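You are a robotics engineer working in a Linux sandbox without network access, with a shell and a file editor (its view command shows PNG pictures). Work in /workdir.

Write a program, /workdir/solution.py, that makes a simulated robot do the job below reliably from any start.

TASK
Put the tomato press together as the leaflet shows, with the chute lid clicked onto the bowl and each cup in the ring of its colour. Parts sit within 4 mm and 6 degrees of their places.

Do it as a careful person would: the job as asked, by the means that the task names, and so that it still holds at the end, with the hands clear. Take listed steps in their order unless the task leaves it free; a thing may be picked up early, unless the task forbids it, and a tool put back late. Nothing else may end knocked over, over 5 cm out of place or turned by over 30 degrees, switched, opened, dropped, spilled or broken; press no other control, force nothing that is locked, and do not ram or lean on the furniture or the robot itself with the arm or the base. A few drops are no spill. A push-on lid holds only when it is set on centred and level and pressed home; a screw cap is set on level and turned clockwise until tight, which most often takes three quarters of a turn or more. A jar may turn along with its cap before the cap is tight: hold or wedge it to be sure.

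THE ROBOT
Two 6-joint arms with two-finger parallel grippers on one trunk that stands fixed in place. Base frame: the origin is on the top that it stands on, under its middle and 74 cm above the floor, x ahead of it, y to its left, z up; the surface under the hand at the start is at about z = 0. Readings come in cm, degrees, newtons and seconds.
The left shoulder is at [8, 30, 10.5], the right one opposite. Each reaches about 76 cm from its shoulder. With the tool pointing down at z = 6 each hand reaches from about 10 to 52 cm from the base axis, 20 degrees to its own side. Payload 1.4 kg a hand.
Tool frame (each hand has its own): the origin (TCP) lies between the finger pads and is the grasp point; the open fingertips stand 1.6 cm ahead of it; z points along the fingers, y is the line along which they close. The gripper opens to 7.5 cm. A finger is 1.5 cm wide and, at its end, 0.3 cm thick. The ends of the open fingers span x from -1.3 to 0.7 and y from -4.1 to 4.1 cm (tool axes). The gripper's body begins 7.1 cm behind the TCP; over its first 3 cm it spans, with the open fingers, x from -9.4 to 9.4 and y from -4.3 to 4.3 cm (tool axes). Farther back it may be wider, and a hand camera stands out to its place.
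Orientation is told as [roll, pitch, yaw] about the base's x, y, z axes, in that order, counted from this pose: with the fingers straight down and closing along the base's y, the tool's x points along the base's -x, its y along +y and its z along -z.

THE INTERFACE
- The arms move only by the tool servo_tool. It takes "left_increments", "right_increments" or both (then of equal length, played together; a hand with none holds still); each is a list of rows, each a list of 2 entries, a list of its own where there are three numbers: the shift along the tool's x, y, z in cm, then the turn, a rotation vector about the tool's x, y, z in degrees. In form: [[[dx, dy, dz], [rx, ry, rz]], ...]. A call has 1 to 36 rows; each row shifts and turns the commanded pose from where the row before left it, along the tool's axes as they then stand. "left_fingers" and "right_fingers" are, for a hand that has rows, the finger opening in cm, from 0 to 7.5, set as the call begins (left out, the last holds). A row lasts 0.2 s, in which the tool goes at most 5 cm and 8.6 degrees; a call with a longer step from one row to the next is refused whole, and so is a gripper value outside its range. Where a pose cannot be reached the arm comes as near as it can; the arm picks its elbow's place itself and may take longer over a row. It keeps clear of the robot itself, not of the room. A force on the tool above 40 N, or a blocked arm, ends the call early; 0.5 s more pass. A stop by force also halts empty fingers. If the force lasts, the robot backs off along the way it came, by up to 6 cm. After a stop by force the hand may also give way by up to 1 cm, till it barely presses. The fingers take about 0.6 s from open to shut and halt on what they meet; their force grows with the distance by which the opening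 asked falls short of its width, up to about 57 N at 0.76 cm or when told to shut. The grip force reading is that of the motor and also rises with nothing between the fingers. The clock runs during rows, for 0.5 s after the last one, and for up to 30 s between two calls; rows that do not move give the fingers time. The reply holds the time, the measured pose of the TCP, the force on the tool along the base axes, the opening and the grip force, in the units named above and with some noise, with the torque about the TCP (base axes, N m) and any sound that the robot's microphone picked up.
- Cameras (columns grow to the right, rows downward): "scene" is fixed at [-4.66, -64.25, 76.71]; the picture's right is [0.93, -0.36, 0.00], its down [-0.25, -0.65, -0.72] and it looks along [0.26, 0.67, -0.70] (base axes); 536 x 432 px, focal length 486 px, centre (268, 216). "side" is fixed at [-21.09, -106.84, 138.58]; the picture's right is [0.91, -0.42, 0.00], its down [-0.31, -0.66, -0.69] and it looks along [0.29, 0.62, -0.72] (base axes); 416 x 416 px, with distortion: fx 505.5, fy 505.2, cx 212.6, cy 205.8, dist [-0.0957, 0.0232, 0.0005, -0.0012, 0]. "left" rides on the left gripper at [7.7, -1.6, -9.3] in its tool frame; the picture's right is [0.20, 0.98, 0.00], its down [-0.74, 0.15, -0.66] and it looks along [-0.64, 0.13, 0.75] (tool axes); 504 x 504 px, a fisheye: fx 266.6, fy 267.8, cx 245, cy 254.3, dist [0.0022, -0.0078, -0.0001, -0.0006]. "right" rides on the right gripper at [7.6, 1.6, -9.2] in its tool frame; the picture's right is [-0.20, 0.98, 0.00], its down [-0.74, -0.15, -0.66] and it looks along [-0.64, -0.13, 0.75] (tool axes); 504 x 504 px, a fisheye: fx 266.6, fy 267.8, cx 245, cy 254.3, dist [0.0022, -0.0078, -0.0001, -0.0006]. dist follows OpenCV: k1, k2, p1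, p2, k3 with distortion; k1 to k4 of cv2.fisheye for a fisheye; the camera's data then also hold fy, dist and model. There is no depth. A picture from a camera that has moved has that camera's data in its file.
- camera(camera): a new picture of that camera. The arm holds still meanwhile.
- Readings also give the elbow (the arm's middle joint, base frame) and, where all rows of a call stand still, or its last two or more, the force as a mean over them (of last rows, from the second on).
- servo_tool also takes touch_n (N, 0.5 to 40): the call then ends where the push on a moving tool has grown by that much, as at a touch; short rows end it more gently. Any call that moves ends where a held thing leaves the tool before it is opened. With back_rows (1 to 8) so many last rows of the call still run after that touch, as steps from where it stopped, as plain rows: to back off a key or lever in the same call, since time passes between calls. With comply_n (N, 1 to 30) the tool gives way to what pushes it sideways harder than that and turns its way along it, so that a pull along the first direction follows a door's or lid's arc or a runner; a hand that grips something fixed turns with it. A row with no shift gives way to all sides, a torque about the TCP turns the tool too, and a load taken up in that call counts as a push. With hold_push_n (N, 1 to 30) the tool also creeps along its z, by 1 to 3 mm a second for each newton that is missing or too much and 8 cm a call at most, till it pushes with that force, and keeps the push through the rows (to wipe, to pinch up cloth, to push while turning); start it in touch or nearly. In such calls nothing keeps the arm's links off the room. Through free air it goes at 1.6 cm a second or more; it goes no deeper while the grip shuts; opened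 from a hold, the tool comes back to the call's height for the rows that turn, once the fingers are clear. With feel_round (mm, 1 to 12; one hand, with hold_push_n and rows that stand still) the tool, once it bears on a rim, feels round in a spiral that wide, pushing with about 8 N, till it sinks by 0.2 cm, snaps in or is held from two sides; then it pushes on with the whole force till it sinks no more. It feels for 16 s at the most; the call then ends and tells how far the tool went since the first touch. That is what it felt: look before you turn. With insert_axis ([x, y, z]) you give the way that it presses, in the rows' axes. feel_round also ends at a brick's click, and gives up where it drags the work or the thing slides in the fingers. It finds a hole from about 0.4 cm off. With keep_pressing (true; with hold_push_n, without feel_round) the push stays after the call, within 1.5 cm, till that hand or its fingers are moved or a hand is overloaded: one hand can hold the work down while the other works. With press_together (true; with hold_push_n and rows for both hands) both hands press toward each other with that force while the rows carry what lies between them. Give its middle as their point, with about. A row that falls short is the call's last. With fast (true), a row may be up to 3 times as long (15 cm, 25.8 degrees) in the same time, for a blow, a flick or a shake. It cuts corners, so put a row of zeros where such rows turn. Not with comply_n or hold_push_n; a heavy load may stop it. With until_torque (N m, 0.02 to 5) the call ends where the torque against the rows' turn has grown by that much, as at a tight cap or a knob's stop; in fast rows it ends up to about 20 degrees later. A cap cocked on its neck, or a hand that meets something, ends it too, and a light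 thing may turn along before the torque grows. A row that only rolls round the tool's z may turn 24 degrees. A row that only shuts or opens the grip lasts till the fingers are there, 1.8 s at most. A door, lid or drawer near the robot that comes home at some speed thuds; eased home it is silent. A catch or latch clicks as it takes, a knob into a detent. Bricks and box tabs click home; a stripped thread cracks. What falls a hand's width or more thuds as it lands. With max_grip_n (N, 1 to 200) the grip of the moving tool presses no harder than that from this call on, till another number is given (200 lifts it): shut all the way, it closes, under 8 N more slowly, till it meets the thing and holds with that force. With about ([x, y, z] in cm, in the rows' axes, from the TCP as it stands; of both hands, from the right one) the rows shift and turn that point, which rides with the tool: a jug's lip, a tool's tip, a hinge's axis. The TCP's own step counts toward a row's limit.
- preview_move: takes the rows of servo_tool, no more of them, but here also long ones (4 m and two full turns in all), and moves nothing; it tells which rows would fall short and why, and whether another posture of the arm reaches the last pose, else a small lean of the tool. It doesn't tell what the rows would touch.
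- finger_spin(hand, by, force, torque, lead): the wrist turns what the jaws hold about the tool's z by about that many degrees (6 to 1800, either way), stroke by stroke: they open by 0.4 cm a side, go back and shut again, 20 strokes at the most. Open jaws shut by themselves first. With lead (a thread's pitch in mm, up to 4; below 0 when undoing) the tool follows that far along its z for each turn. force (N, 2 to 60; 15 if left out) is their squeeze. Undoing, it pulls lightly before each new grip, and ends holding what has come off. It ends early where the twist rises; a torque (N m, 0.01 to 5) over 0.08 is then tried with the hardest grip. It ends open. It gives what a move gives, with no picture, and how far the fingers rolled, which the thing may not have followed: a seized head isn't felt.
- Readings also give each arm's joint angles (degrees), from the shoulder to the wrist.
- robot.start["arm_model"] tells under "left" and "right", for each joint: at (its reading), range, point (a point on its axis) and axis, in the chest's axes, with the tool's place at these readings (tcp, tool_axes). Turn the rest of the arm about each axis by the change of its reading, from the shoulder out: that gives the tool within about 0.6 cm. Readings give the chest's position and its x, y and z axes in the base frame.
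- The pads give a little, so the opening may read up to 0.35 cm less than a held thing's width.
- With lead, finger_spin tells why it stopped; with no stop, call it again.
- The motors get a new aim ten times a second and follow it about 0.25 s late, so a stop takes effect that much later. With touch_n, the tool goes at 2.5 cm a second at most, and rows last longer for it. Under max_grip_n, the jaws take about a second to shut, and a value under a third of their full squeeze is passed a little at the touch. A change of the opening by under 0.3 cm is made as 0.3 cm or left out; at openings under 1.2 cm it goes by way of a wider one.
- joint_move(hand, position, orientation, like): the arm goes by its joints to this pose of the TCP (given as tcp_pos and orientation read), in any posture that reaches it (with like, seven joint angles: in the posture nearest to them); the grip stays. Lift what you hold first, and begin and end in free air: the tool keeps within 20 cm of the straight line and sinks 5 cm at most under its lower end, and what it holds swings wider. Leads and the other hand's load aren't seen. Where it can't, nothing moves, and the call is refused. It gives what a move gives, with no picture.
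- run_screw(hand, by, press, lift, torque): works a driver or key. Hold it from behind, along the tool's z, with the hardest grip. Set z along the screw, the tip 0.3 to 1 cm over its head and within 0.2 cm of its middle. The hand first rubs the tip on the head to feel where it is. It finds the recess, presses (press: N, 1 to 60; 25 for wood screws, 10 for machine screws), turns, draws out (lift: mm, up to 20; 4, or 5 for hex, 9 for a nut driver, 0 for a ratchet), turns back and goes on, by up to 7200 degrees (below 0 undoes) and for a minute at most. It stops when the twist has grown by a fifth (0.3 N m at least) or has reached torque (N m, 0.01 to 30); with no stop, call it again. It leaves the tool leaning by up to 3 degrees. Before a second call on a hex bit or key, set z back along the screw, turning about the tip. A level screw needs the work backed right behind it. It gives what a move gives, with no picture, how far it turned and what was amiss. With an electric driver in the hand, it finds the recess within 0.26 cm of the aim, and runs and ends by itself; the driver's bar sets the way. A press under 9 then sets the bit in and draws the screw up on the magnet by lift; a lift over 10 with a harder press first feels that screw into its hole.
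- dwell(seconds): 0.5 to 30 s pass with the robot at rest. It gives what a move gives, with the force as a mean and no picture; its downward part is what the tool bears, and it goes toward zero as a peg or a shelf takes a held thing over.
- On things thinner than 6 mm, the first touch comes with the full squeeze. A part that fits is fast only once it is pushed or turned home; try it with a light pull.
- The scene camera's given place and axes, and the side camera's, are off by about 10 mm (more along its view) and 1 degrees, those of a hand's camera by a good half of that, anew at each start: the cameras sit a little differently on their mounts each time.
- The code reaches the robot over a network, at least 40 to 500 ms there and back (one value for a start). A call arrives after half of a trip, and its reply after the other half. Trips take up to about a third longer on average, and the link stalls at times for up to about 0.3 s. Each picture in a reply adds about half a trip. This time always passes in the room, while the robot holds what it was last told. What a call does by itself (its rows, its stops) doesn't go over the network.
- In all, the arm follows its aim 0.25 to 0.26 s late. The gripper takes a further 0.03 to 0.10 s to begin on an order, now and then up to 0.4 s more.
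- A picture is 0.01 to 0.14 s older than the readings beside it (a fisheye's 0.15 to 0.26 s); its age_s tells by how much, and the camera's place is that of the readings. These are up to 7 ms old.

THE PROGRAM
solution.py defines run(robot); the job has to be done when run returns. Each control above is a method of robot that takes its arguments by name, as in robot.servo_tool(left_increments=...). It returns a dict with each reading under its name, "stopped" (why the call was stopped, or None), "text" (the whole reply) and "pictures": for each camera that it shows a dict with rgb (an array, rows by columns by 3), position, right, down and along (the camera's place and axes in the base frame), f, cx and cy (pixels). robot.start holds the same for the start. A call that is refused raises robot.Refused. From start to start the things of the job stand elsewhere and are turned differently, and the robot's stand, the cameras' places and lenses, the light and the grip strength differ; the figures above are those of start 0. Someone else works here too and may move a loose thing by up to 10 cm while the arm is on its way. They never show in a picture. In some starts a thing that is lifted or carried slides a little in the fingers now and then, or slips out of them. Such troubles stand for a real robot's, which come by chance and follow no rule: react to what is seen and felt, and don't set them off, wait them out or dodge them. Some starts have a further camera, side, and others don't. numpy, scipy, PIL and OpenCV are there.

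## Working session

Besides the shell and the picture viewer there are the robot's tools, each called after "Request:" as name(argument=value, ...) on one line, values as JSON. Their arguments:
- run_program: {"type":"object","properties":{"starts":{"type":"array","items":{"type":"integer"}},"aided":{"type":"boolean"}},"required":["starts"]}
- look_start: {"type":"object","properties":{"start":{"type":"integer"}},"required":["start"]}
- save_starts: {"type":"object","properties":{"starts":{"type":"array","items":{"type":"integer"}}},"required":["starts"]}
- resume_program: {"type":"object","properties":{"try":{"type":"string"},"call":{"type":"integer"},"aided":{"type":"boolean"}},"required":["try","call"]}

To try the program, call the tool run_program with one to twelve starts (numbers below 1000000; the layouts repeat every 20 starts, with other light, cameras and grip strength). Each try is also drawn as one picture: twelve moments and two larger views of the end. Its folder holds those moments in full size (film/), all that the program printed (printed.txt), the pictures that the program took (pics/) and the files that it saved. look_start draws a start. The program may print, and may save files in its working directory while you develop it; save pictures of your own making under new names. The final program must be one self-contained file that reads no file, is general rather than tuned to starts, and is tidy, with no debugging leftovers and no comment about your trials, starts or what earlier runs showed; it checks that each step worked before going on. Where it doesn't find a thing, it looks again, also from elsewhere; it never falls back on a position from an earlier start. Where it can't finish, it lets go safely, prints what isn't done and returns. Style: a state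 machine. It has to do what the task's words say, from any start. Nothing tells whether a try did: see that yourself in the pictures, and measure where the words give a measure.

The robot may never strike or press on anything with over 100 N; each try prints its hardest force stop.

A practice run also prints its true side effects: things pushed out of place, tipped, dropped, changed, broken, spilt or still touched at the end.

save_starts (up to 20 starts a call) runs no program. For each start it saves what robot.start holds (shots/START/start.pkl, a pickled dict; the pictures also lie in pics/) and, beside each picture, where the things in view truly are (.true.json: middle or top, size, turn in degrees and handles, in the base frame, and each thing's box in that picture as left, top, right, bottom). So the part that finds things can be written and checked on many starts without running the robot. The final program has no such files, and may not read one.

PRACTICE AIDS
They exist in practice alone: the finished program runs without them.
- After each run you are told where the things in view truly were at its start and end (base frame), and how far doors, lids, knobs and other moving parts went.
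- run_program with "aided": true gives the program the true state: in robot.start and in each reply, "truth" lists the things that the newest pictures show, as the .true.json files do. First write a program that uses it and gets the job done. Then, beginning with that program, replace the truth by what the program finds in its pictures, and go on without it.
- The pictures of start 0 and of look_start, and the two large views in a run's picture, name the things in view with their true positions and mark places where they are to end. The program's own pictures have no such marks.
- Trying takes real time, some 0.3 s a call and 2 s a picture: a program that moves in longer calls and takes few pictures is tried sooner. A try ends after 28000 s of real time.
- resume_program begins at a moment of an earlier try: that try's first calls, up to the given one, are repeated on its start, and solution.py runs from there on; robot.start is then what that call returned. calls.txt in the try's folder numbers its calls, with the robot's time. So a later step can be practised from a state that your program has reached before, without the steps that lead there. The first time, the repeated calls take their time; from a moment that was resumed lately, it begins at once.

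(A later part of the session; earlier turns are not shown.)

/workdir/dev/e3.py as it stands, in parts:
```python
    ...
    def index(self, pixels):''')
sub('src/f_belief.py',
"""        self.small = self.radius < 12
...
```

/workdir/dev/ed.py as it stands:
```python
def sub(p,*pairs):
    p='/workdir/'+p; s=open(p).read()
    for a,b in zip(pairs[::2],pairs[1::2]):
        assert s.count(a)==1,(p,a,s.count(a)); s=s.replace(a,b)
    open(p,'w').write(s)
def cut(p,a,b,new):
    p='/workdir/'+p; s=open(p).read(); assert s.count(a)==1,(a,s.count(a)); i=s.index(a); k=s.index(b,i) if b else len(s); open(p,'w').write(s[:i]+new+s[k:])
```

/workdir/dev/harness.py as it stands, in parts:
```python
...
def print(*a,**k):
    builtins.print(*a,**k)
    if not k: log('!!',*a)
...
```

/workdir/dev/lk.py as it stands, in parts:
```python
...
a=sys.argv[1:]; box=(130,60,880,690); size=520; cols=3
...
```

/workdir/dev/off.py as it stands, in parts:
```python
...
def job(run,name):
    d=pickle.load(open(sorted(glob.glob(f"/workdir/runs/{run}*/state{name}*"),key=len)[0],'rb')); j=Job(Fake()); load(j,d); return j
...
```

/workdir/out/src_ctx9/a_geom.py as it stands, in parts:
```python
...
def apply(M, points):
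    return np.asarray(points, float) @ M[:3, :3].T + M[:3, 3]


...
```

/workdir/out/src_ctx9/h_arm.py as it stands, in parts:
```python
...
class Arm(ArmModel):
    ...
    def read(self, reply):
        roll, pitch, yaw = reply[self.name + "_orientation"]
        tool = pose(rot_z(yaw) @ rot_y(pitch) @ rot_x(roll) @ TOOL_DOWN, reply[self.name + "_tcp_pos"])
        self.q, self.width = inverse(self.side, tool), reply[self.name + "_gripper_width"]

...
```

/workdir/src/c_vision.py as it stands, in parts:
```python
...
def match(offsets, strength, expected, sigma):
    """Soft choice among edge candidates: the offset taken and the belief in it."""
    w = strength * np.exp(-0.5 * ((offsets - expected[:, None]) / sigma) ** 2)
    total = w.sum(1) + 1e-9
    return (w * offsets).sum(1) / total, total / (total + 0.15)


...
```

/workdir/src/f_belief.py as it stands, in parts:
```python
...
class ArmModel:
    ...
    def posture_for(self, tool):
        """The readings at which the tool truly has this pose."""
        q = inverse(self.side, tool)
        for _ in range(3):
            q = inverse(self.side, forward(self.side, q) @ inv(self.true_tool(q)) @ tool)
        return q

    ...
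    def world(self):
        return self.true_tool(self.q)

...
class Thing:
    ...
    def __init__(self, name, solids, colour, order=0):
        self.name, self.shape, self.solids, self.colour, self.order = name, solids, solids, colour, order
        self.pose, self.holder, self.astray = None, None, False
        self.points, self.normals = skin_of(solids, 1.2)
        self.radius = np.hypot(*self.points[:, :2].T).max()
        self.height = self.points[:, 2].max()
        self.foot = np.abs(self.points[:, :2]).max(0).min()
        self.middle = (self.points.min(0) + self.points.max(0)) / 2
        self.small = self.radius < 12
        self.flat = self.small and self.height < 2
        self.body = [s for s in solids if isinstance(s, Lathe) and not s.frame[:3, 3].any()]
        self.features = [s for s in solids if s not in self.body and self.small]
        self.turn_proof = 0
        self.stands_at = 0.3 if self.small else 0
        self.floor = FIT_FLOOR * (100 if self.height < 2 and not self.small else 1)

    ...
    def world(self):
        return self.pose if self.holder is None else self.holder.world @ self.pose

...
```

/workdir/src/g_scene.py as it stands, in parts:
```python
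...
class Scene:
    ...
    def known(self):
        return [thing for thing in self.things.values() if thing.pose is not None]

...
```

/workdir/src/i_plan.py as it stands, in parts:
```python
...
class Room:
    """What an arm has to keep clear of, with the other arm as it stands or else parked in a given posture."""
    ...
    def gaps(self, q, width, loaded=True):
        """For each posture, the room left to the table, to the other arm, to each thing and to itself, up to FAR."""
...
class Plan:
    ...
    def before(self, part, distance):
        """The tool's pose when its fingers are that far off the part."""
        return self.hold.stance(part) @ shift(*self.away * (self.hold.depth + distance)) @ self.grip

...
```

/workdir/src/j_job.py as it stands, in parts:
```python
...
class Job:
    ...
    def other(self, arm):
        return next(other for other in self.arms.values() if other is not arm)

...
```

```bash
cd /workdir && cat > dev/ed1.py <<'E'
from ed import *
sub('src/f_belief.py',"self.flat = self.small and self.height < 2","self.flat = bool(self.small and self.height < 2)")
E
cd dev && python ed1.py; cd ..; for s in 12 14 18; do echo "=== $s"; grep -n -B9 -A1 "fingers met\|was stopped" runs/027_start$s/log.txt | grep -v "^[0-9]*-  look\|^[0-9]*-grasp" | cut -c1-135 ; done
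```

```text
=== 12
348-    move#166 l n4 err -0.12 0.19 1.19 dq 2.7 F [-1.8, -0.8, 13.6] w 5.49
350-     truth -18.43 -1.23 1.00 [0.4, 1.6] tilt 0 yaw -114.0 | est -18.41 -1.39 0.83 yaw 88
351-    move#168 l n5 err -0.06 0.12 1.57 dq 3.2 F [-3.9, -2.6, 21.6] w 5.47
352-    move#169 l n4 err -0.08 0.10 1.50 dq 3.1 F [-5.5, -2.9, 23.0] w 5.47
353-    move#170 l n4 err -1.13 -0.05 0.44 dq 3.0 F [-5.7, -2.2, 16.0] w 5.47
354-    move#171 l n3 err -1.14 -0.11 0.36 dq 3.0 F [-7.8, -2.6, 17.4] w 5.47
355-    move#172 l n5 err -1.48 -0.11 1.25 dq 5.9 F [-9.4, -3.0, 26.5] w 5.46 push 0.0
356-    move#173 l n7 err -0.04 -0.27 -0.99 dq 1.5 F [-1.3, -1.3, -3.7] w 5.5 push 0.0
357:!! seal: the fingers met it
358-reach #173 seal 1070s
--
364-    move#176 l n3 err -0.79 -0.16 -0.04 dq 2.3 F [-3.1, -0.7, 11.8] w 5.47
366-     truth -18.43 -1.23 1.00 [0.4, 1.6] tilt 0 yaw -113.0 | est -18.40 -1.37 0.80 yaw 88
367-    move#178 l n3 err -0.86 -0.14 0.32 dq 2.4 F [-4.3, -0.6, 13.4] w 5.47
368-    move#179 l n3 err -0.87 -0.11 0.28 dq 2.4 F [-5.8, -2.5, 14.1] w 5.49
369-    move#180 l n3 err -0.89 -0.07 0.26 dq 2.4 F [-7.6, -3.4, 16.4] w 5.47
370-    move#181 l n3 err -0.88 -0.14 0.25 dq 2.4 F [-7.8, -1.2, 16.0] w 5.47
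371-    move#182 l n5 err -1.06 -0.03 1.19 dq 4.8 F [-8.5, -4.4, 25.8] w 5.46 push 0.0
372-    move#183 l n7 err 0.55 -0.22 -0.86 dq 2.3 F [-0.9, -0.2, -1.7] w 5.5 push 0.0
373:!! seal: the fingers met it
374-reach #183 seal 1105s
--
382-    find cage  False 
384-     truth -18.43 -1.13 1.00 [0.4, 1.6] tilt 0 yaw -113.0 | est -18.39 -1.36 0.79 yaw 88
385-    move#188 l n2 err -0.24 0.04 0.36 dq 1.4 F [-8.6, -0.5, 15.8] w 5.47
386-    move#189 l n2 err -0.27 0.12 0.33 dq 1.3 F [-6.1, -2.5, 16.9] w 5.47
387-    move#190 l n2 err -0.43 -0.03 0.09 dq 1.1 F [-6.1, -1.4, 16.6] w 5.47
388-    move#191 l n2 err -0.44 0.06 0.07 dq 1.0 F [-10.0, -3.4, 14.2] w 5.47
389-    move#192 l n4 err -0.48 -0.01 1.13 dq 3.5 F [-10.5, -3.1, 26.8] w 5.44 push 0.0
390-    move#193 l n7 err 0.71 -0.33 -0.89 dq 3.1 F [-0.9, -1.0, -2.7] w 5.5 push 0.0
391:!! seal: the fingers met it
392-reach #193 seal 1151s
=== 14
261-    move#133 r n4 err 0.17 0.02 0.08 dq 0.4 F [1.4, -0.1, 2.8] w 5.53
263-     truth -14.49 -2.34 1.70 [-0.4, 3.7] tilt 33 yaw 106.0 | est -14.40 -2.57 1.67 yaw 13
264-    move#135 r n3 err -0.03 -0.20 0.20 dq 0.6 F [0.0, -0.4, 4.2] w 5.51
265-    move#136 r n2 err -0.06 -0.18 0.18 dq 0.6 F [-0.2, -2.0, 3.2] w 5.51
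266-    move#137 r n2 err -0.09 -0.17 0.11 dq 0.4 F [1.4, -0.5, 2.8] w 5.51
267-    move#138 r n2 err -0.07 -0.14 0.10 dq 0.4 F [-2.0, -3.3, 2.0] w 5.51
268-    move#139 r n4 err -0.07 -0.19 1.32 dq 2.7 F [0.7, 0.6, 12.7] w 5.49 push 0.0
269-    move#140 r n7 err 0.17 0.01 -0.35 dq 0.6 F [0.4, 0.7, -2.8] w 5.53 push 0.0
270:!! seal: the fingers met it
271-reach #140 seal 958s
--
277-    move#143 r n3 err -0.05 0.03 -0.26 dq 0.3 F [-1.0, -0.9, 2.9] w 5.53
279-     truth -14.49 -2.34 1.70 [-0.4, 3.7] tilt 33 yaw 106.0 | est -14.40 -2.56 1.67 yaw 13
280-    move#145 r n2 err -0.05 -0.25 0.18 dq 0.8 F [-0.5, 0.0, 4.8] w 5.51
281-    move#146 r n2 err -0.17 -0.11 0.13 dq 0.7 F [0.5, -0.1, 4.4] w 5.51
282-    move#147 r n2 err -0.12 -0.27 0.01 dq 0.4 F [-0.2, 1.8, 3.7] w 5.51
283-    move#148 r n2 err 0.13 0.18 0.11 dq 0.6 F [-4.4, -5.2, 0.4] w 5.53
284-    move#149 r n4 err 0.18 0.04 1.20 dq 1.3 F [-1.0, 1.1, 10.8] w 5.49 push 0.0
285-    move#150 r n7 err 0.08 0.14 -0.25 dq 0.6 F [-0.4, 0.4, -3.0] w 5.53 push 0.0
286:!! seal: the fingers met it
287-reach #150 seal 998s
--
290-     truth -14.49 -2.34 1.70 [-0.4, 3.7] tilt 32 yaw 106.0 | est -14.40 -2.56 1.68 yaw 13
291-  plan right tilt 22 drop 0.3 cost 26.3
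293-    move#153 r n3 err 0.19 0.32 -0.21 dq 1.1 F [0.1, 0.2, 2.1] w 5.53
295-     truth -14.49 -2.34 1.70 [-0.4, 3.7] tilt 32 yaw 106.0 | est -14.40 -2.57 1.69 yaw 13
296-    move#155 r n2 err 0.06 0.03 0.10 dq 0.2 F [-0.9, -0.9, 3.6] w 5.53
297-    move#156 r n4 err -0.04 -0.02 1.15 dq 1.6 F [-0.4, -0.3, 11.5] w 5.49 push 0.0
298-    move#157 r n7 err 0.05 0.02 -0.16 dq 0.5 F [-0.7, -1.7, -2.7] w 5.53 push 0.0
299:!! seal: the fingers met it
300-reach #157 seal 1031s
--
303-     truth -14.49 -2.34 1.70 [-0.4, 3.7] tilt 32 yaw 106.0 | est -14.40 -2.56 1.69 yaw 13
304-  plan right tilt 22 drop 0.3 cost 29.5
306-    move#160 r n4 err 0.19 0.23 -0.12 dq 0.8 F [-0.6, -0.5, 1.6] w 5.53
308-     truth -14.49 -2.34 1.70 [-0.4, 3.7] tilt 32 yaw 106.0 | est -14.40 -2.56 1.70 yaw 13
309-    move#162 r n2 err 0.07 0.05 0.01 dq 0.3 F [-0.2, -1.2, 2.7] w 5.53
310-    move#163 r n4 err 0.02 0.04 1.23 dq 2.1 F [-0.4, 0.8, 10.0] w 5.49 push 0.0
311-    move#164 r n7 err 0.02 -0.01 -0.21 dq 0.3 F [-1.1, 0.2, -2.3] w 5.53 push 0.0
312:!! seal: the fingers met it
313-reach #164 seal 1058s
=== 18
207-    move#107 l n4 err -0.45 0.01 0.32 dq 1.8 F [-1.1, 0.8, 7.8] w 5.5
209-     truth -18.61 -10.44 1.00 [0.4, 1.6] tilt 0 yaw 45.0 | est -18.58 -10.45 0.94 yaw 87
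210-    move#109 l n3 err -0.68 0.03 0.61 dq 2.7 F [-2.6, 1.7, 11.6] w 5.5
211-    move#110 l n3 err -0.72 0.01 0.52 dq 2.6 F [-5.6, 0.8, 14.0] w 5.47
212-    move#111 l n3 err -0.79 0.03 0.45 dq 2.5 F [-4.6, -0.1, 14.2] w 5.5
213-    move#112 l n3 err -0.81 0.02 0.41 dq 2.5 F [-5.6, -1.3, 14.8] w 5.5
214-    move#113 l n5 err -1.24 0.04 1.08 dq 5.1 F [-8.3, -1.1, 23.8] w 5.45 push 0.0
215-    move#114 l n7 err 0.09 -0.40 -0.77 dq 1.5 F [-0.6, -0.1, -3.5] w 5.5 push 0.0
216:!! seal: the fingers met it
217-reach #114 seal 686s
--
223-    move#117 l n3 err -0.60 -0.31 -0.17 dq 1.1 F [-2.8, -0.7, 8.4] w 5.47
225-     truth -18.61 -10.34 1.00 [0.4, 1.6] tilt 0 yaw 45.0 | est -18.59 -10.42 0.94 yaw 87
226-    move#119 l n3 err -0.76 -0.25 0.16 dq 2.2 F [-4.7, -0.9, 11.1] w 5.47
227-    move#120 l n3 err -0.74 -0.19 0.07 dq 1.6 F [-2.7, -0.7, 13.5] w 5.47
228-    move#121 l n3 err -0.71 -0.19 0.10 dq 1.7 F [-7.8, -1.9, 6.6] w 5.47
229-    move#122 l n3 err -0.70 -0.18 0.10 dq 1.8 F [-8.6, -1.3, 9.6] w 5.47
230-    move#123 l n4 err -0.94 -0.12 0.95 dq 4.1 F [-8.4, -2.4, 22.5] w 5.45 push 0.0
231-    move#124 l n7 err 0.61 -0.09 -0.52 dq 2.4 F [0.5, -0.8, -2.5] w 5.5 push 0.0
232:!! seal: the fingers met it
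233-reach #124 seal 723s
--
239-    move#127 l n5 err 0.67 0.30 0.97 dq 1.4 F [-4.7, 0.7, 19.1] w 5.47
241-     truth -18.60 -10.24 1.00 [0.4, 1.6] tilt 0 yaw 45.0 | est -18.60 -10.39 0.94 yaw 87
242-    move#129 l n5 err 0.62 0.42 1.55 dq 2.2 F [-7.5, -0.6, 25.3] w 5.45
243-    move#130 l n4 err 0.61 0.47 1.47 dq 2.1 F [-7.6, -0.3, 27.1] w 5.45
244-    move#131 l n4 err 0.61 0.51 1.44 dq 2.2 F [-8.5, -2.6, 25.7] w 5.45
245-    move#132 l n4 err 0.62 0.53 1.42 dq 2.1 F [-9.9, -4.3, 26.6] w 5.45
246-    ## servo_tool {} stops so far: 1, the hardest at 44 N | stopped in row 8 (left hand): the force on the tool passed its limit at
247:!! seal: the arm was stopped: stopped in row 8 (left hand): the force on the tool passed its limit at 44 N (the readings are from a
248-recover #133 seal 758s
--
272-    move#143 l n2 err -0.51 -0.25 0.14 dq 1.5 F [-3.6, 0.8, 7.1] w 5.47
273-    ## servo_tool {} stops so far: 1, the hardest at 44 N
274-    move#144 l n2 err -0.53 -0.23 0.13 dq 1.5 F [-2.0, -0.4, 7.3] w 5.47
275-    ## servo_tool {} stops so far: 1, the hardest at 44 N
276-    move#145 l n2 err -0.52 -0.20 0.12 dq 1.5 F [-3.1, 0.9, 5.7] w 5.47
277-    ## servo_tool {} stops so far: 1, the hardest at 44 N
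278-    move#146 l n4 err -0.73 -0.19 1.06 dq 4.0 F [-4.7, -1.9, 17.6] w 5.43 push 0.0
279-    ## servo_tool {} stops so far: 1, the hardest at 44 N
280-    move#147 l n7 err 0.38 0.06 -0.06 dq 0.8 F [-0.9, 0.7, -3.3] w 5.5 push 0.0
281:!! seal: the fingers met it
282-reach #147 seal 818s
--
363-    move#176 l n2 err -0.30 -0.16 0.39 dq 1.3 F [-3.4, 0.4, 10.0] w 5.47
364-    ## servo_tool {} stops so far: 1, the hardest at 44 N
365-    move#177 l n2 err -0.28 -0.11 0.37 dq 1.3 F [-4.4, -1.5, 11.5] w 5.45
366-    ## servo_tool {} stops so far: 1, the hardest at 44 N
367-    move#178 l n2 err -0.26 -0.13 0.36 dq 1.2 F [-4.6, -1.5, 12.9] w 5.45
368-    ## servo_tool {} stops so far: 1, the hardest at 44 N
369-    move#179 l n5 err -0.69 -0.23 0.79 dq 3.2 F [-6.7, -2.6, 19.3] w 5.43 push 0.0
370-    ## servo_tool {} stops so far: 1, the hardest at 44 N
371-    move#180 l n8 err 0.53 0.07 -0.58 dq 2.1 F [-0.8, 0.3, -3.3] w 5.5 push 0.0
372:!! seal: the fingers met it
373-reach #180 seal 1002s
```

```bash
cd /workdir && sed -n 335,349p runs/027_start12/log.txt | cut -c1-260; ls runs/027_start12 | grep -i "state16\|look1[67]"; cat dev/off.py; cat src/e_kin.py | sed -n 55,99p
```

```text
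    find seal {'fallen': True} True 28.52 37.03 -0.05 tilt 1
    move#162 l n19 err -0.12 0.11 -0.05 dq 0.6 F [0.1, -1.1, 1.9] w 5.21
  look47#163 l True seal 0.84/57 d1.13 a0.6; seal 0.92/109 d0.15 a1.5; green cup 0.80/28 d0.14 a0.1; base 0.73/153 d0.06 a0.1; sieve 0.77/115 d0.06 a0.2; cage 0.61/300 d0.07 a0.1; pusher 0.74/116 d0.04 a0.1
     truth -18.43 -1.23 1.00 [0.4, 1.6] tilt 0 yaw -114.0 | est -18.46 -1.36 0.83 yaw 88
    find seal {'fallen': True} True 28.39 36.93 0.13 tilt 1
choose #163 seal 1020s
  plan left tilt 11 drop 0.3 cost 14.1
reach #163 seal 1021s
    move#164 l n10 err 0.13 -0.04 0.06 dq 0.5 F [3.2, 0.7, 1.5] w 5.5
  look48#165 l True seal 0.92/109 d0.34 a1.1; seal 0.89/110 d0.18 a0.8; green cup 0.82/18 d0.06 a0.1; base 0.85/172 d0.15 a0.1; bowl 0.74/28 d0.07 a0.2; sieve 0.61/17 d0.05 a0.0; cage 0.56/310 d0.05 a0.2; pusher 0.67/103 d0.03 a0.1
     truth -18.43 -1.23 1.00 [0.4, 1.6] tilt 0 yaw -114.0 | est -18.42 -1.39 0.84 yaw 88
  plan left tilt 11 drop 0.3 cost 14.5
grasp #165 seal 1040s
    move#166 l n4 err -0.12 0.19 1.19 dq 2.7 F [-1.8, -0.8, 13.6] w 5.49
  look49#167 l True seal 0.84/75 d0.10 a0.3; base 0.84/165 d0.07 a0.1; bowl 0.75/22 d0.03 a0.1; cage 0.53/300 d0.12 a0.2; pusher 0.69/97 d0.05 a0.1
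state163_choose.pkl
state163_reach.pkl
state165_grasp.pkl
# offline: load a dumped state
import os,sys; os.makedirs('/tmp/off',exist_ok=True); _cwd=os.getcwd(); os.chdir('/tmp/off')
exec(open('/workdir/dev/harness.py').read()); os.chdir(_cwd)
class Fake:
    def __init__(s): s.start=start(0)
def job(run,name):
    d=pickle.load(open(sorted(glob.glob(f"/workdir/runs/{run}*/state{name}*"),key=len)[0],'rb')); j=Job(Fake()); load(j,d); return j
def pic(run,n):
    f=glob.glob(f'/workdir/runs/{run}*/pics/{n:03d}_*.png')[0]; d=json.load(open(f[:-4]+'.json')); d['rgb']=cv2.imread(f)[:,:,::-1]; return d
def shot(run,call):
    d=min(glob.glob(f"/workdir/runs/{run}*"),key=len); cams=[int(l.split()[0]) for l in open(d+'/calls.txt') if 'camera' in l]
    fs=[f for f in sorted(glob.glob(d+'/pics/*.png')) if not os.path.basename(f).startswith('000')]
    f=fs[len(fs)-len(cams)+cams.index(call)]; p=json.load(open(f[:-4]+'.json')); p['rgb']=cv2.imread(f)[:,:,::-1]; return p
def relook(j,run,call):
    p=shot(run,call); a=j.arm; a.q=inverse(a.side,camera_pose(p)@inv(a.drawn_mount)); a.loosen(); j.view=View(p); return j.view
    return np.degrees(angles) * joint_signs(side) + JOINT_ZEROS


def leeway(q):
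    """Degrees to the nearest joint limit."""
    return np.minimum(q - LOW, HIGH - q).min(-1)


def jacobian(side, q):
    """The tool's nudge for a degree of each joint."""
    *frames, tool = link_frames(side, q)
    return np.array([carried(F, tool)[:, 3 + k] for F, k in zip(frames, JOINT_AXES)]).T * joint_signs(side)


def weight_pull(side, q, point=HAND_MIDDLE):
    """The lever by which a weight at this point of the tool turns each joint."""
    *frames, tool = link_frames(side, q)
    weight_at = (tool @ np.r_[point, 1])[..., :3]
    return np.stack([(np.cross(weight_at - F[..., :3, 3], -UP) * F[..., :3, k]).sum(-1)
                     for F, k in zip(frames, JOINT_AXES)], -1) * joint_signs(side)


def gripper_balls(side, width):
    """Balls (x, y, z, radius) in tool axes that stand for the fingers, the gripper's body and its camera."""
    levels = np.array([[(x, width / 2 + y, z) for x in np.linspace(*xs, 3) for y in ys] for xs, ys, z in FINGER])
    finger = np.concatenate([np.linspace(levels[0], levels[1], 4)[:-1], np.linspace(levels[1], levels[2], 4),
                             [levels[2] + [0, 0.2, -1.5]]]).reshape(-1, 3)
    fingers = np.c_[np.r_[finger, finger * [1, -1, 1]], np.zeros(2 * len(finger))]
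    body = [(x, y, -8.2, 1.7) for x in (-7.7, -4.4, -1.2) for y in (-3, 0, 3)]
    body += [(-9.1, y, z, 0.4) for y in (-4, -2, 0, 2, 4) for z in (-6.9, -9.7)]
    motor = [(-4.4, 0, z, 3.5) for z in (-11.5, -15)]
    camera = [(7.7, -1.6 * side, -9.6, 2.3), (5, -side, -11, 1.6), (2, -side / 2, -12, 1.6)]
    return np.r_[fingers, body, motor, camera]


LINK_BALLS = {1: [(0, 0, z, 4.2) for z in (0, 7, 14, 21, 26.4)],
              2: [(x, 0, 6, 4.2) for x in (5, 11.5, 18, 24.5)],
              4: [(0, 0, 0, 4.4), (0, 0, 4, 4.4)]}


def placed(M, balls):
    """The balls for each of the poses M."""
    balls = np.asarray(balls, float)
    centres = balls[:, :3] @ M[..., :3, :3].swapaxes(-1, -2) + M[..., None, :3, 3]
    return np.concatenate([centres, np.broadcast_to(balls[:, 3:], centres.shape[:-1] + (1,))], -1)
```

```bash
cd /workdir && export OMP_NUM_THREADS=1 OPENBLAS_NUM_THREADS=1 && cat > dev/t40.py <<'E'
import sys
exec(open('/workdir/dev/off.py').read())
def show(run,name):
    j=job(run,name); a=j.arm; part=j.part; plan=j.plan
    room=Room(j.scene,a,j.other(a))
    names=['table','arm','mast']+[t.name for t in j.scene.known() if t.holder is not a]+['self']
    for d,M in (('3.5',plan.before(part,3.5)),('1.2',plan.before(part,1.2)),('on',plan.on(part))):
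        q=a.posture_for(M); g=room.gaps(q[None],a.width)[0]
        print(run,d,'q',q.round(0),{n:round(v,2) for n,v in zip(names,g) if v<3})
    M=plan.on(part); print('tool',M.round(2))
    for t in j.scene.known():
        P=apply(inv(M)@t.world,t.points)
        if norm(t.world[:2,3]-M[:2,3])<20 and t.name not in TRAYS:
            k=P[:,2]<-4.5
            if k.any():
                Q=P[k]; kk=np.argsort(np.maximum(np.abs(Q[:,0])-9.4,0)+np.maximum(np.abs(Q[:,1])-4.3,0)+Q[:,2]*.3)[:1]
                print(t.name,t.world[:3,3].round(1),'nearest in tool',Q[kk].round(1), 'x',Q[:,0].min().round(1),Q[:,0].max().round(1),'y',Q[:,1].min().round(1),Q[:,1].max().round(1),'zmin',Q[:,2].min().round(1))
show('027_start12','165_grasp'); show('027_start18','106_grasp'); show('027_start14','132_grasp')
E
python dev/t40.py; sed -n 1,22p src/e_kin.py; grep -n "FINGER" -A8 src/d_parts.py | head -40; python dev/lk.py 027_start12 49 -s 700; ls runs/027_start12/film
```

```text
027_start12 3.5 q [-18.  -8. 125.  53.  85. -27.] {'cage': np.float64(0.5)}
027_start12 1.2 q [-18.  -7. 130.  48.  85. -27.] {'table': np.float64(2.39), 'cage': np.float64(0.0), 'seal': np.float64(1.37), 'green tray': np.float64(1.43)}
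027_start12 on q [-18.  -5. 133.  42.  85. -27.] {'table': np.float64(0.32), 'cage': np.float64(0.82), 'seal': np.float64(0.54), 'green tray': np.float64(1.13)}
tool [[-0.97  0.17  0.19 27.87]
 [ 0.17  0.98 -0.03 36.98]
 [-0.19 -0.   -0.98  2.  ]
 [ 0.    0.    0.    1.  ]]
green cup [20.7 24.1  0.4] nearest in tool [[  3.5 -10.7  -6.2]] x 0.5 7.2 y -17.3 -10.6 zmin -6.8
base [30.5 18.5 -0. ] nearest in tool [[ -6.4 -12.   -6.2]] x -15.0 -0.8 y -23.6 -11.7 zmin -11.6
bowl [30.5 18.5  9.9] nearest in tool [[ -8.3 -12.4 -12.7]] x -14.4 1.1 y -24.5 -12.2 zmin -13.8
sieve [23.1 56.1  0.3] nearest in tool [[ 6.9 13.5 -6.9]] x 2.5 11.3 y 13.5 22.4 zmin -8.1
pusher [21.6 47.   0.3] nearest in tool [[ 7.2  6.3 -4.5]] x 5.5 9.6 y 6.3 11.4 zmin -7.7
027_start18 3.5 q [-18. -14. 130.  56.  85. -27.] {'cage': np.float64(0.67)}
027_start18 1.2 q [-18. -12. 134.  50.  85. -27.] {'table': np.float64(2.58), 'cage': np.float64(-0.07), 'seal': np.float64(1.37), 'green tray': np.float64(1.3)}
027_start18 on q [-18. -11. 138.  45.  85. -27.] {'table': np.float64(0.51), 'cage': np.float64(0.65), 'pusher': np.float64(2.69), 'seal': np.float64(0.54), 'green tray': np.float64(0.55)}
tool [[-0.97  0.17  0.19 24.7 ]
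 [ 0.17  0.98 -0.03 37.36]
 [-0.19  0.   -0.98  2.1 ]
 [ 0.    0.    0.    1.  ]]
green cup [27.  24.6  0.5] nearest in tool [[-4.9 -9.  -4.5]] x -4.9 -2.1 y -15.4 -9.0 zmin -5.1
pusher [21.9 46.8  0.3] nearest in tool [[ 3.5  7.7 -6.8]] x 2.0 4.8 y 7.6 10.1 zmin -6.9
027_start14 3.5 q [ 44.  26.  84.  79. 109. 106.] {'cage': np.float64(0.9), 'seal': np.float64(2.8)}
027_start14 1.2 q [ 44.  26.  88.  74. 109. 106.] {'base': np.float64(2.38), 'cage': np.float64(0.1), 'seal': np.float64(1.01), 'green tray': np.float64(2.0)}
027_start14 on q [ 44.  27.  91.  70. 109. 106.] {'table': np.float64(1.32), 'green cup': np.float64(2.7), 'base': np.float64(1.86), 'cage': np.float64(0.31), 'seal': np.float64(0.49), 'green tray': np.float64(0.16)}
tool [[-0.41  0.9   0.17 35.89]
 [ 0.83  0.44 -0.34 -5.91]
 [-0.37 -0.   -0.93  2.8 ]
 [ 0.    0.    0.    1.  ]]
base [ 40.2 -20.6  -0. ] nearest in tool [[-17.6  -2.4  -4.8]] x -18.9 -17.6 y -3.2 -2.0 zmin -5.7
bowl [ 40.2 -20.6   9.9] nearest in tool [[-12.3  -2.2  -4.9]] x -23.9 -10.1 y -8.3 2.9 zmin -8.7
cage [41.2  1.3  0.4] nearest in tool [[ 5.1  4.2 -6.4]] x 1.3 7.3 y 2.9 12.9 zmin -7.0
pusher [21.4  6.9  0.4] nearest in tool [[ 14.1  -6.3 -11.5]] x 13.4 19.1 y -9.9 -4.8 zmin -12.2
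# ---------------------------------------------------------------- arm kinematics, for arrays of postures

SIDES = {"left": 1, "right": -1}
LOW = np.array([-110.0, -33, 26, -85, 12, -116])
HIGH = np.array([125.0, 100, 142, 86, 168, 116])
JOINT_AXES = (2, 1, 1, 1, 0, 2)
JOINT_ZEROS = np.array([0, 0, 90, 90, 90, 0])
UPPER_ARM, FOREARM, WRIST = 26.4, (24.5, 0, 6), 7.4
WRIST_TO_TOOL = pose(TOOL_DOWN, (-4.4, 0, -16.63))
HAND_MIDDLE = (-4.4, 0, -11)


def spin(axis, degrees):
    """Poses that turn about the x, y or z axis by these angles."""
    a = np.radians(degrees)
    M = np.broadcast_to(np.eye(4), np.shape(a) + (4, 4)).copy()
    i, j = (axis + 1) % 3, (axis + 2) % 3
    M[..., i, i] = M[..., j, j] = np.cos(a)
    M[..., j, i], M[..., i, j] = np.sin(a), -np.sin(a)
    return M


76:        tip, kink, knee = ([(x, s * (width / 2 + y), z) for x in xs for y in ys] for xs, ys, z in FINGER)
77-        for piece in (Hull(tip + kink), Hull(kink + knee)):
78-            piece.keep_edges((np.abs(piece.tangents[:, 2]) > 0.1) | (piece.points[:, 2] > 1))
79-            solids.append(piece)
80-        solids.append(box((-6, 0.7), (s * (width / 2 + 0.2), s * (width / 2 + 2.3)), (-7.5, -4.86), drawn=False))
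81-    return solids
82-
83-
84:FINGER = (((0.48, -0.74), (0, 0.25), 1.6), ((0.65, -3.12), (0.07, 0.64), -1.25), ((0.7, -6.0), (0.23, 2.09), -4.85))
00_0s.png
01_31s.png
02_67s.png
03_87s.png
04_116s.png
05_150s.png
06_190s.png
07_231s.png
08_298s.png
09_359s.png
10_451s.png
11_522s.png
```

```bash
cd /workdir && sed -n 118,182p src/f_belief.py; sed -n '/^class Lathe/,/^class /p' src/b_shapes.py | head -50; sed -n '/^def distance_to/,/^$/p' src/b_shapes.py; cat dev/t38.py
```

```text
class Thing:
    """A thing of the job. Its pose is told in the axes of its holder: the table (None), the base or an arm.

    order is the number of turns about its axis that leave it looking the same, or 0 if it is round.
    It is astray while the pictures show that it isn't at that pose."""

    def __init__(self, name, solids, colour, order=0):
        self.name, self.shape, self.solids, self.colour, self.order = name, solids, solids, colour, order
        self.pose, self.holder, self.astray = None, None, False
        self.points, self.normals = skin_of(solids, 1.2)
        self.radius = np.hypot(*self.points[:, :2].T).max()
        self.height = self.points[:, 2].max()
        self.foot = np.abs(self.points[:, :2]).max(0).min()
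        self.middle = (self.points.min(0) + self.points.max(0)) / 2
        self.small = self.radius < 12
        self.flat = bool(self.small and self.height < 2)
        self.body = [s for s in solids if isinstance(s, Lathe) and not s.frame[:3, 3].any()]
        self.features = [s for s in solids if s not in self.body and self.small]
        self.turn_proof = 0
        self.stands_at = 0.3 if self.small else 0
        self.floor = FIT_FLOOR * (100 if self.height < 2 and not self.small else 1)

    def correct(self, change):
        if self.pose is not None:
            self.pose = nudge(self.pose, change)

    def squash(self, direction):
        """A soft ring now shows narrower along a direction in its axes, and longer across it."""
        turn = pose(rot_z(heading(direction)))
        self.solids = transformed(self.shape, turn @ SQUASHED @ turn.T)

    def lying_tilts(self):
        """The tilts at which it can lie on its side."""
        points = skin_of([s for s in self.shape if s in self.body or isinstance(s, Rib)], 0.3)[0]
        profile = np.c_[np.hypot(*points[:, :2].T), points[:, 2]]
        hull = ConvexHull(profile.round(1))
        sides = zip(hull.equations, profile[hull.simplices])
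        return [heading((-z, r)) for (r, z, _), (a, b) in sides if r > 0.5 and norm(a - b) > 2]

    def safe_lean(self):
        """A tilt from which it falls back onto its foot."""
        return min(0.6 * heading((self.middle[2], self.points[self.points[:, 2] < 0.1, 0].max())), 25)

    def resting(self, R):
        """Its pose when it rests at this orientation, with its middle over the origin."""
        return pose(R, -np.r_[R[:2] @ self.middle, (self.points @ R[2]).min()])

    def stood_up(self):
        """The pose in which it would stand on the table, right under its present place."""
        world = self.world
        return pose(turn_onto(world[:3, 2], UP) @ world[:3, :3], (*world[:2, 3], self.stands_at))

    def about_middle(self, spread, R):
        """A covariance told about its middle in level axes, as that of a nudge when it has orientation R."""
        J = carried(pose(R.T, self.middle), np.eye(4))
        return J @ spread @ J.T

    @property
    def world(self):
        return self.pose if self.holder is None else self.holder.world @ self.pose

    def terms(self, M):
        """How the errors of this thing and of its holder move a pose M that rides with it."""
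        return [(self, carried(self.world, M))] + ([] if self.holder is None else self.holder.terms(M))
class Lathe:
    """A solid of revolution; its (r, z) profile runs anticlockwise and is closed."""

    def __init__(self, profile, frame=None, soft=(), hard=(), drawn=True):
        self.frame = np.eye(4) if frame is None else frame
        self.drawn = drawn
        self.a = np.array(profile, float)
        self.b = np.roll(self.a, -1, 0)
        along = unit(self.b - self.a)
        self.normal = np.c_[along[:, 1], -along[:, 0]]
        before = np.roll(self.normal, 1, 0)
        sharp = (before * self.normal).sum(1) < CREASE
        sharp[list(soft)], sharp[list(hard)] = False, True
        convex = before[:, 0] * self.normal[:, 1] - before[:, 1] * self.normal[:, 0] > 0
        counts = [int(2 * np.pi * r / EDGE_STEP) + 8 if r > 0 else 0 for r in self.a[:, 0]]
        k = np.repeat(np.arange(len(counts)), counts)
        t = np.concatenate([np.arange(n) * 2 * np.pi / max(n, 1) for n in counts])
        self.rim_points, self.rim_tangents = self.revolve(self.a[k], t), self.revolve([[1, 0]], t + np.pi / 2)
        self.rim_faces = self.revolve(before[k], t), self.revolve(self.normal[k], t)
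        self.rim_sharp, self.rim_convex = sharp[k], convex[k]
        lengths = norm(self.b - self.a, axis=1)
        counts = [int(d / EDGE_STEP) + 1 if n[0] > 0.05 else 0 for d, n in zip(lengths, self.normal)]
        k = np.repeat(np.arange(len(counts)), counts)
        s = np.concatenate([(np.arange(n) + 0.5) / max(n, 1) for n in counts])[:, None]
        self.side = (1 - s) * self.a[k] + s * self.b[k]
        self.side_normal, self.side_along = self.normal[k], along[k]
        low, high = self.a[:, 1].min(), self.a[:, 1].max()
        self.middle = np.array([0, 0, (low + high) / 2])
        self.reach = math.hypot(self.a[:, 0].max(), (high - low) / 2)

    @staticmethod
    def revolve(rz, t):
        rz = np.asarray(rz, float)
        return np.c_[rz[:, 0] * np.cos(t), rz[:, 0] * np.sin(t), rz[:, 1] * np.ones_like(t)]

    def edges(self, eye):
        """Points, tangents, outward normals, which are edges, and which of those are outlines."""
        to_eye = eye - self.rim_points
        f0, f1 = ((n * to_eye).sum(1) > 0 for n in self.rim_faces)
        outline = (f0 != f1) & self.rim_convex
        out = [(self.rim_points, self.rim_tangents, unit(self.rim_faces[0] + self.rim_faces[1]),
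                outline | (f0 & f1 & self.rim_sharp), outline)]
        n, p = self.side_normal, self.side
        c = (p[:, 0] - n[:, 1] * (eye[2] - p[:, 1]) / n[:, 0]) / (math.hypot(eye[0], eye[1]) + 1e-9)
        for sign in (-1, 1):
            t = math.atan2(eye[1], eye[0]) + sign * np.arccos(np.clip(c, -1, 1))
            there = np.abs(c) < 1
            out.append((self.revolve(p, t), self.revolve(self.side_along, t), self.revolve(n, t), there, there))
        return [np.concatenate(x) for x in zip(*out)]

def distance_to(solids, M, points, far):
    """How far the points lie outside the solids that stand at pose M, up to far."""
    best = np.full(len(points), far, float)
    for solid in solids:
        local = apply(inv(M @ solid.frame), points)
        near = ((local - solid.middle) ** 2).sum(1) < (solid.reach + far) ** 2
        if near.any():
            best[near] = np.minimum(best[near], solid.distance(local[near]))
    return best

from off import *
# plans for the seal at the true places where it landed
import sys
def rows(run):
    L=open(f'/workdir/runs/{run}/log.txt').read().split('\n'); d=False; st=None
    for l in L:
        m=re.match(r'(\w+) #(\d+)',l)
        if m: st=f'{int(m[2]):03d}_{m[1]}'
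        if 'DROPPED' in l: d=True
        if d and 'truth' in l: p=l.split(); d=False; yield st,np.array(p[1:4],float),int(p[p.index('tilt')+1])
print=lambda *a:None
for s in sys.argv[1:]:
    run=f'025_start{s}'
    for st,c,tilt in rows(run):
        j=job(run,st); t=j.part; out=[]
        for a in j.arms.values(): a.q=j.parked(a)
        for az in ((0,) if min(tilt,180-tilt)<6 else (90,-90) ):
            R=rot_z(az+90)@rot_y(tilt); j.scene.put(t,None,j.scene.base.world@pose(R,c-R@t.middle),STANDING); j.todo=[x for x in j.todo if not x.aside]; t0=time.time()
            r=j.choose(); way=r.__name__
            if way in('relay','turn_over'): r=r()
            out.append(f'{way}>{r.__name__} '+(f'{j.plan.arm.name} lip {j.plan.hold.lip[0]} tilt {tilt_of(j.plan.on(t)@pose(TOOL_DOWN)):.0f} cost {j.plan.cost:.1f}' if r.__name__=='reach' else '')+f' {time.time()-t0:.0f}s')
        builtins.print(s,c,tilt,' | '.join(out))
```

```bash
cd /workdir && sed -n 1,72p src/d_parts.py; grep -n "drawn" src/*.py | cut -c1-170
```

```text
# ---------------------------------------------------------------- the things of the job
# Each has its origin in the middle of its foot. The base has its own on the shaft's axis, y toward the posts.

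RING = np.array([5.77, -9.43, 1.26])


def base_shape():
    housing = [(0, 1.26), (6.49, 1.26), (5.92, 8.86), (5.55, 9.9), (1.38, 9.9), (1.38, 11.5), (1.18, 11.72),
               (0.63, 11.72), (0.63, 14.34), (0.27, 15.0), (0, 15.0)]
    solids = [Lathe(housing, soft=(2, 5, 6)),
              prism([(x, y - 3.0) for x, y in rounded(10.55, 11.05, 3.14, 4)], (0.45, 1.26))]
    for s in (-1, 1):
        solids += [disc(r, pose(None, RING * [s, 1, 1])) for r in (3.9, 3.49, 3.23)]
        solids.append(box((0.74 * s, 1.69 * s), (5.93, 7.59), (9.92, 11.68)))
    return solids + [box((-1.7, 1.7), (5.5, 7.6), (1.26, 9.9), drawn=False)]


def cup_shape():
    return [Lathe([(0, 0), (2.88, 0), (3.03, 0.15), (3.36, 7.0), (3.16, 7.0), (2.86, 0.33), (0, 0.33)], soft=(1, 2))]


def bowl_shape():
    wall = [(1.46, 0), (5.27, 0), (5.5, 0.23), (5.5, 6.2), (5.15, 6.2), (5.15, 0.5), (1.46, 0.5)]
    spouts = [Lathe([(0, 0), (0.66, 0), (0.66, 3.73), (0, 3.73)],
                    pose(rot_z(a)) @ pose(rot_y(100.3), (5.4, 0, 1.75)), soft=(1,)) for a in (-122, -58)]
    return [Lathe(wall, soft=(1, 2)), *spouts, box((-0.55, 0.55), (5.45, 7.2), (0.2, 1.5))]


def seal_shape():
    return [Lathe([(1.55, 0), (2.22, 0), (2.2, 0.8), (1.99, 1.15), (1.45, 1.15), (1.45, 0.3)], soft=(2, 5))]


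def cage_shape():
    rings = [Lathe([(4.58, 5.56), (4.97, 5.56), (4.97, 6.38), (4.58, 6.38)]),
             Lathe([(3.97, 0), (5.07, 0), (5.07, 0.47), (3.97, 0.47)])]
    return rings + [box((4.56, 4.89), (-0.38, 0.38), (0.47, 5.56), pose(rot_z(a))) for a in range(0, 360, 60)]


def sieve_shape():
    return [Lathe([(2.47, 0), (3.08, 0), (3.08, 0.42), (3.41, 0.42), (4.38, 6.65), (4.43, 6.65), (4.43, 7.6),
                   (4.01, 7.6), (4.01, 6.65), (3.08, 0.43), (2.47, 0.43)], soft=(4, 5))]


def auger_shape():
    core = [(0, 0), (2.55, 0), (2.55, 2.89), (1.68, 4.62), (0.76, 4.99), (0.76, 7.27), (0.63, 7.4), (0, 7.4)]
    flights = [Rib(helix([(2.57, 0.46), (2.57, 3.16), (2.01, 4.22)], a, a + 468), 0.285) for a in (0, 180)]
    return [Lathe(core, soft=(2, 5)), *flights]


def lid_shape():
    return [Lathe([(5.53, 0), (5.8, 0), (5.78, 3.03), (5.46, 3.45), (2.43, 3.45), (2.43, 8.5), (2.03, 8.5),
                   (2.03, 3.1), (5.53, 2.8)], hard=(2, 3))]


def funnel_shape():
    return [Lathe([(2.55, 0), (2.85, 0), (2.85, 1.33), (5.38, 3.6), (4.98, 3.6), (2.81, 1.58), (2.12, 1.58),
                   (2.12, 1.28), (2.55, 1.28)])]


def pusher_shape():
    return [Lathe([(0, 0), (1.62, 0), (1.92, 0.3), (1.92, 4.59), (2.53, 4.59), (2.53, 4.99), (1.28, 4.99),
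                   (1.28, 7.66), (1.04, 7.9), (0, 7.9)], soft=(1, 2, 7, 8))]


def tray_shape():
    outer, inner = rounded(15.5, 15.0, 1.6, 1), rounded(15.05, 14.55, 1.3, 1)
    rim = [prism([outer[k - 1], outer[k], inner[k], inner[k - 1]], (0.2, 1.2)) for k in range(len(outer))]
    return rim + [box((-14.6, 14.6), (-14.1, 14.1), (0, 0.3), drawn=False)]


@functools.lru_cache(64)
def finger_shape(width):
src/b_shapes.py:10:    def __init__(self, profile, frame=None, soft=(), hard=(), drawn=True):
src/b_shapes.py:12:        self.drawn = drawn
src/b_shapes.py:103:    def __init__(self, corners, drawn=True):
src/b_shapes.py:104:        self.frame, self.drawn = np.eye(4), drawn
src/b_shapes.py:154:        self.frame, self.drawn = np.eye(4), True
src/b_shapes.py:195:    """A circle drawn on a level face."""
src/b_shapes.py:199:def box(x, y, z, frame=None, drawn=True):
src/b_shapes.py:201:    return Hull(corners if frame is None else apply(frame, corners), drawn)
src/b_shapes.py:254:        if solid.drawn:
src/d_parts.py:15:    return solids + [box((-1.7, 1.7), (5.5, 7.6), (1.26, 9.9), drawn=False)]
src/d_parts.py:68:    return rim + [box((-14.6, 14.6), (-14.1, 14.1), (0, 0.3), drawn=False)]
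src/d_parts.py:73:    """The gripper in tool axes at this opening; only the fingers' long edges and tips are drawn."""
src/d_parts.py:74:    solids = [box((-9, 0.1), (-4.6, 4.6), (-20, -6.3), drawn=False)]
src/d_parts.py:80:        solids.append(box((-6, 0.7), (s * (width / 2 + 0.2), s * (width / 2 + 2.3)), (-7.5, -4.86), drawn=False))
src/f_belief.py:70:        self.drawn_mount = pose(np.array([right, np.cross(along, right), along]).T, (7.72, -1.58 * s, -9.3))
src/f_belief.py:95:        return nudge(self.drawn_mount, self.errors[MOUNT])
src/g_scene.py:21:MAST = [Lathe([(0, 0), (5.2, 0), (5.2, 5), (0, 5)], drawn=False),
src/g_scene.py:22:        Lathe([(0, 0), (3, 0), (3, 90), (0, 90)], pose(rot_y(-12), (0, 0, 4)), drawn=False)]
src/h_arm.py:29:        self.drawn_mount = inv(self.aim) @ camera_pose(robot.start["pictures"][name])
src/h_arm.py:40:        self.q = inverse(self.side, camera_pose(picture) @ inv(self.drawn_mount))
src/i_plan.py:129:        self.solids = [(MAST, np.eye(4))] + [([s for s in t.solids if s.drawn or t.name not in TRAYS], t.world)
src/i_plan.py:309:    rooms = [distance_to([s for s in t.solids if s.drawn], t.world, points, 3).reshape(len(places), -1).min(1)
```

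```bash
cd /workdir && cat > dev/t41.py <<'E'
import glob,re,numpy as np
for f in sorted(glob.glob('/workdir/runs/02[2-7]*/log.txt')):
    st=None; last=None
    for l in open(f):
        m=re.match(r'(\w+) #(\d+) (.*?) \d+s',l)
        if m: st=m[1],m[3]; last=None
        m=re.match(r'\s+move#(\d+) . n(\d+) err (\S+) (\S+) (\S+) dq (\S+) F \[(.*?)\] w \S+( push)?',l)
        if m:
            e=np.linalg.norm([float(m[k]) for k in (3,4,5)])
            if st[0] in('grasp','enter') and not m[8] and e>0.6 and (last is not None and e>0.7*last or e>0.9): print(f.split('/')[-2],st,m[1],'e %.2f last %s'%(e,last and round(last,2)),m[7])
            last=e
E
python dev/t41.py
```

```text
022_start29 ('enter', 'pusher') 225 e 0.78 last 0.21 4.3, -2.0, 4.4
022_start35 ('grasp', 'bowl') 68 e 0.66 last 0.1 -3.2, -3.6, -5.0
022_start36 ('grasp', 'seal') 127 e 2.85 last None 5.2, 2.1, 15.5
022_start36 ('grasp', 'seal') 129 e 3.28 last 2.85 4.7, 1.3, 19.3
022_start36 ('grasp', 'seal') 130 e 3.42 last 3.28 3.9, 1.8, 19.9
022_start36 ('grasp', 'seal') 131 e 3.43 last 3.42 2.7, 1.1, 21.4
022_start36 ('grasp', 'seal') 132 e 3.45 last 3.43 2.8, 1.6, 22.0
023_start5 ('grasp', 'auger') 225 e 0.74 last 0.14 0.2, 2.6, -3.4
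024_start39 ('grasp', 'pusher') 287 e 0.71 last 0.46 -4.5, -8.9, -0.9
024_start39 ('grasp', 'pusher') 288 e 0.69 last 0.71 -3.3, -6.7, -1.5
024_start39 ('grasp', 'pusher') 292 e 1.45 last 0.17 0.0, -0.6, -2.3
024_start41 ('grasp', 'lid') 203 e 0.84 last 0.14 2.0, -0.2, 1.8
024_start41 ('grasp', 'lid') 204 e 0.64 last 0.84 2.7, -1.4, -2.6
024_start41 ('grasp', 'pusher') 271 e 0.63 last 0.02 1.3, 0.8, -2.8
024_start43 ('enter', 'seal') 132 e 0.79 last 0.57 -5.6, 2.4, 1.3
024_start43 ('enter', 'seal') 133 e 0.72 last 0.79 -1.8, 2.5, 7.6
024_start43 ('enter', 'seal') 134 e 0.70 last 0.72 -0.8, -0.5, 9.1
024_start43 ('enter', 'seal') 135 e 0.67 last 0.7 -5.1, 2.9, 8.5
024_start43 ('enter', 'seal') 136 e 0.68 last 0.67 -2.3, 0.8, 10.6
024_start43 ('enter', 'seal') 137 e 0.62 last 0.68 -2.6, 1.6, 11.5
024_start43 ('enter', 'seal') 138 e 0.65 last 0.62 -3.8, 1.0, 10.7
024_start44 ('grasp', 'green cup') 51 e 0.61 last 0.09 -2.9, 6.3, -2.9
025_start4 ('grasp', 'bowl') 74 e 0.60 last 0.09 0.4, -0.4, -4.9
027_start11 ('grasp', 'seal') 88 e 0.73 last 0.73 -4.6, 0.9, 8.5
027_start11 ('grasp', 'seal') 89 e 0.69 last 0.73 -4.9, -0.6, 9.9
027_start11 ('grasp', 'seal') 125 e 0.91 last 0.89 -4.7, -0.1, 8.0
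027_start11 ('grasp', 'seal') 126 e 0.89 last 0.91 -3.8, 1.1, 9.6
027_start12 ('grasp', 'seal') 166 e 1.21 last None -1.8, -0.8, 13.6
027_start12 ('grasp', 'seal') 168 e 1.58 last 1.21 -3.9, -2.6, 21.6
027_start12 ('grasp', 'seal') 169 e 1.51 last 1.58 -5.5, -2.9, 23.0
027_start12 ('grasp', 'seal') 170 e 1.21 last 1.51 -5.7, -2.2, 16.0
027_start12 ('grasp', 'seal') 171 e 1.20 last 1.21 -7.8, -2.6, 17.4
027_start12 ('grasp', 'seal') 178 e 0.93 last 0.81 -4.3, -0.6, 13.4
027_start12 ('grasp', 'seal') 179 e 0.92 last 0.93 -5.8, -2.5, 14.1
027_start12 ('grasp', 'seal') 180 e 0.93 last 0.92 -7.6, -3.4, 16.4
027_start12 ('grasp', 'seal') 181 e 0.93 last 0.93 -7.8, -1.2, 16.0
027_start14 ('enter', 'seal') 182 e 0.83 last 0.16 -0.5, 0.1, 4.5
027_start14 ('enter', 'seal') 184 e 1.08 last 0.83 4.0, 1.7, 4.8
027_start14 ('enter', 'seal') 185 e 1.01 last 1.08 -3.6, 0.1, 5.2
027_start14 ('enter', 'seal') 186 e 1.02 last 1.01 -3.4, 0.9, 5.9
027_start14 ('enter', 'seal') 187 e 1.02 last 1.02 -3.4, 2.5, 6.0
027_start14 ('enter', 'seal') 188 e 1.02 last 1.02 -3.0, 1.0, 5.9
027_start14 ('enter', 'seal') 189 e 1.01 last 1.02 -2.0, 0.3, 6.7
027_start14 ('enter', 'seal') 190 e 1.01 last 1.01 -1.5, 1.4, 6.5
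027_start14 ('enter', 'seal') 191 e 1.00 last 1.01 -3.1, 2.2, 5.3
027_start17 ('enter', 'seal') 142 e 1.38 last 0.09 0.0, 0.8, 5.0
027_start17 ('enter', 'seal') 144 e 1.72 last 1.38 0.8, -0.8, 10.0
027_start17 ('enter', 'seal') 145 e 1.71 last 1.72 0.4, 1.7, 9.5
027_start17 ('enter', 'seal') 146 e 1.70 last 1.71 -0.8, 0.6, 10.6
027_start17 ('enter', 'seal') 147 e 1.69 last 1.7 -0.5, 0.8, 12.8
027_start17 ('enter', 'seal') 148 e 1.69 last 1.69 -0.3, 1.6, 11.3
027_start17 ('enter', 'seal') 149 e 1.67 last 1.69 -1.4, 1.3, 12.8
027_start17 ('enter', 'seal') 150 e 1.67 last 1.67 0.9, 2.2, 13.7
027_start17 ('enter', 'seal') 151 e 1.65 last 1.67 -0.8, 0.9, 14.8
027_start18 ('grasp', 'seal') 109 e 0.91 last 0.55 -2.6, 1.7, 11.6
027_start18 ('grasp', 'seal') 110 e 0.89 last 0.91 -5.6, 0.8, 14.0
027_start18 ('grasp', 'seal') 111 e 0.91 last 0.89 -4.6, -0.1, 14.2
027_start18 ('grasp', 'seal') 112 e 0.91 last 0.91 -5.6, -1.3, 14.8
027_start18 ('grasp', 'seal') 119 e 0.82 last 0.7 -4.7, -0.9, 11.1
027_start18 ('grasp', 'seal') 120 e 0.77 last 0.82 -2.7, -0.7, 13.5
027_start18 ('grasp', 'seal') 121 e 0.74 last 0.77 -7.8, -1.9, 6.6
027_start18 ('grasp', 'seal') 122 e 0.73 last 0.74 -8.6, -1.3, 9.6
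027_start18 ('grasp', 'seal') 127 e 1.22 last None -4.7, 0.7, 19.1
027_start18 ('grasp', 'seal') 129 e 1.72 last 1.22 -7.5, -0.6, 25.3
027_start18 ('grasp', 'seal') 130 e 1.66 last 1.72 -7.6, -0.3, 27.1
027_start18 ('grasp', 'seal') 131 e 1.64 last 1.66 -8.5, -2.6, 25.7
027_start18 ('grasp', 'seal') 132 e 1.64 last 1.64 -9.9, -4.3, 26.6
027_start19 ('enter', 'seal') 136 e 1.83 last 0.3 0.7, 0.6, 6.8
027_start19 ('enter', 'seal') 138 e 2.11 last 1.83 0.9, 1.0, 7.8
027_start19 ('enter', 'seal') 139 e 2.11 last 2.11 0.9, 1.2, 8.8
027_start19 ('enter', 'seal') 140 e 2.10 last 2.11 1.7, -0.5, 10.6
027_start19 ('enter', 'seal') 141 e 2.09 last 2.1 1.2, 1.6, 9.7
027_start19 ('enter', 'seal') 142 e 2.09 last 2.09 1.5, 2.1, 11.0
027_start19 ('enter', 'seal') 143 e 2.08 last 2.09 0.7, 1.9, 10.9
027_start19 ('enter', 'seal') 144 e 2.07 last 2.08 2.4, 2.0, 11.9
027_start19 ('enter', 'seal') 145 e 2.05 last 2.07 0.4, 2.9, 10.8
027_start8 ('grasp', 'green cup') 48 e 0.72 last 0.11 -1.0, 1.7, -4.1
```

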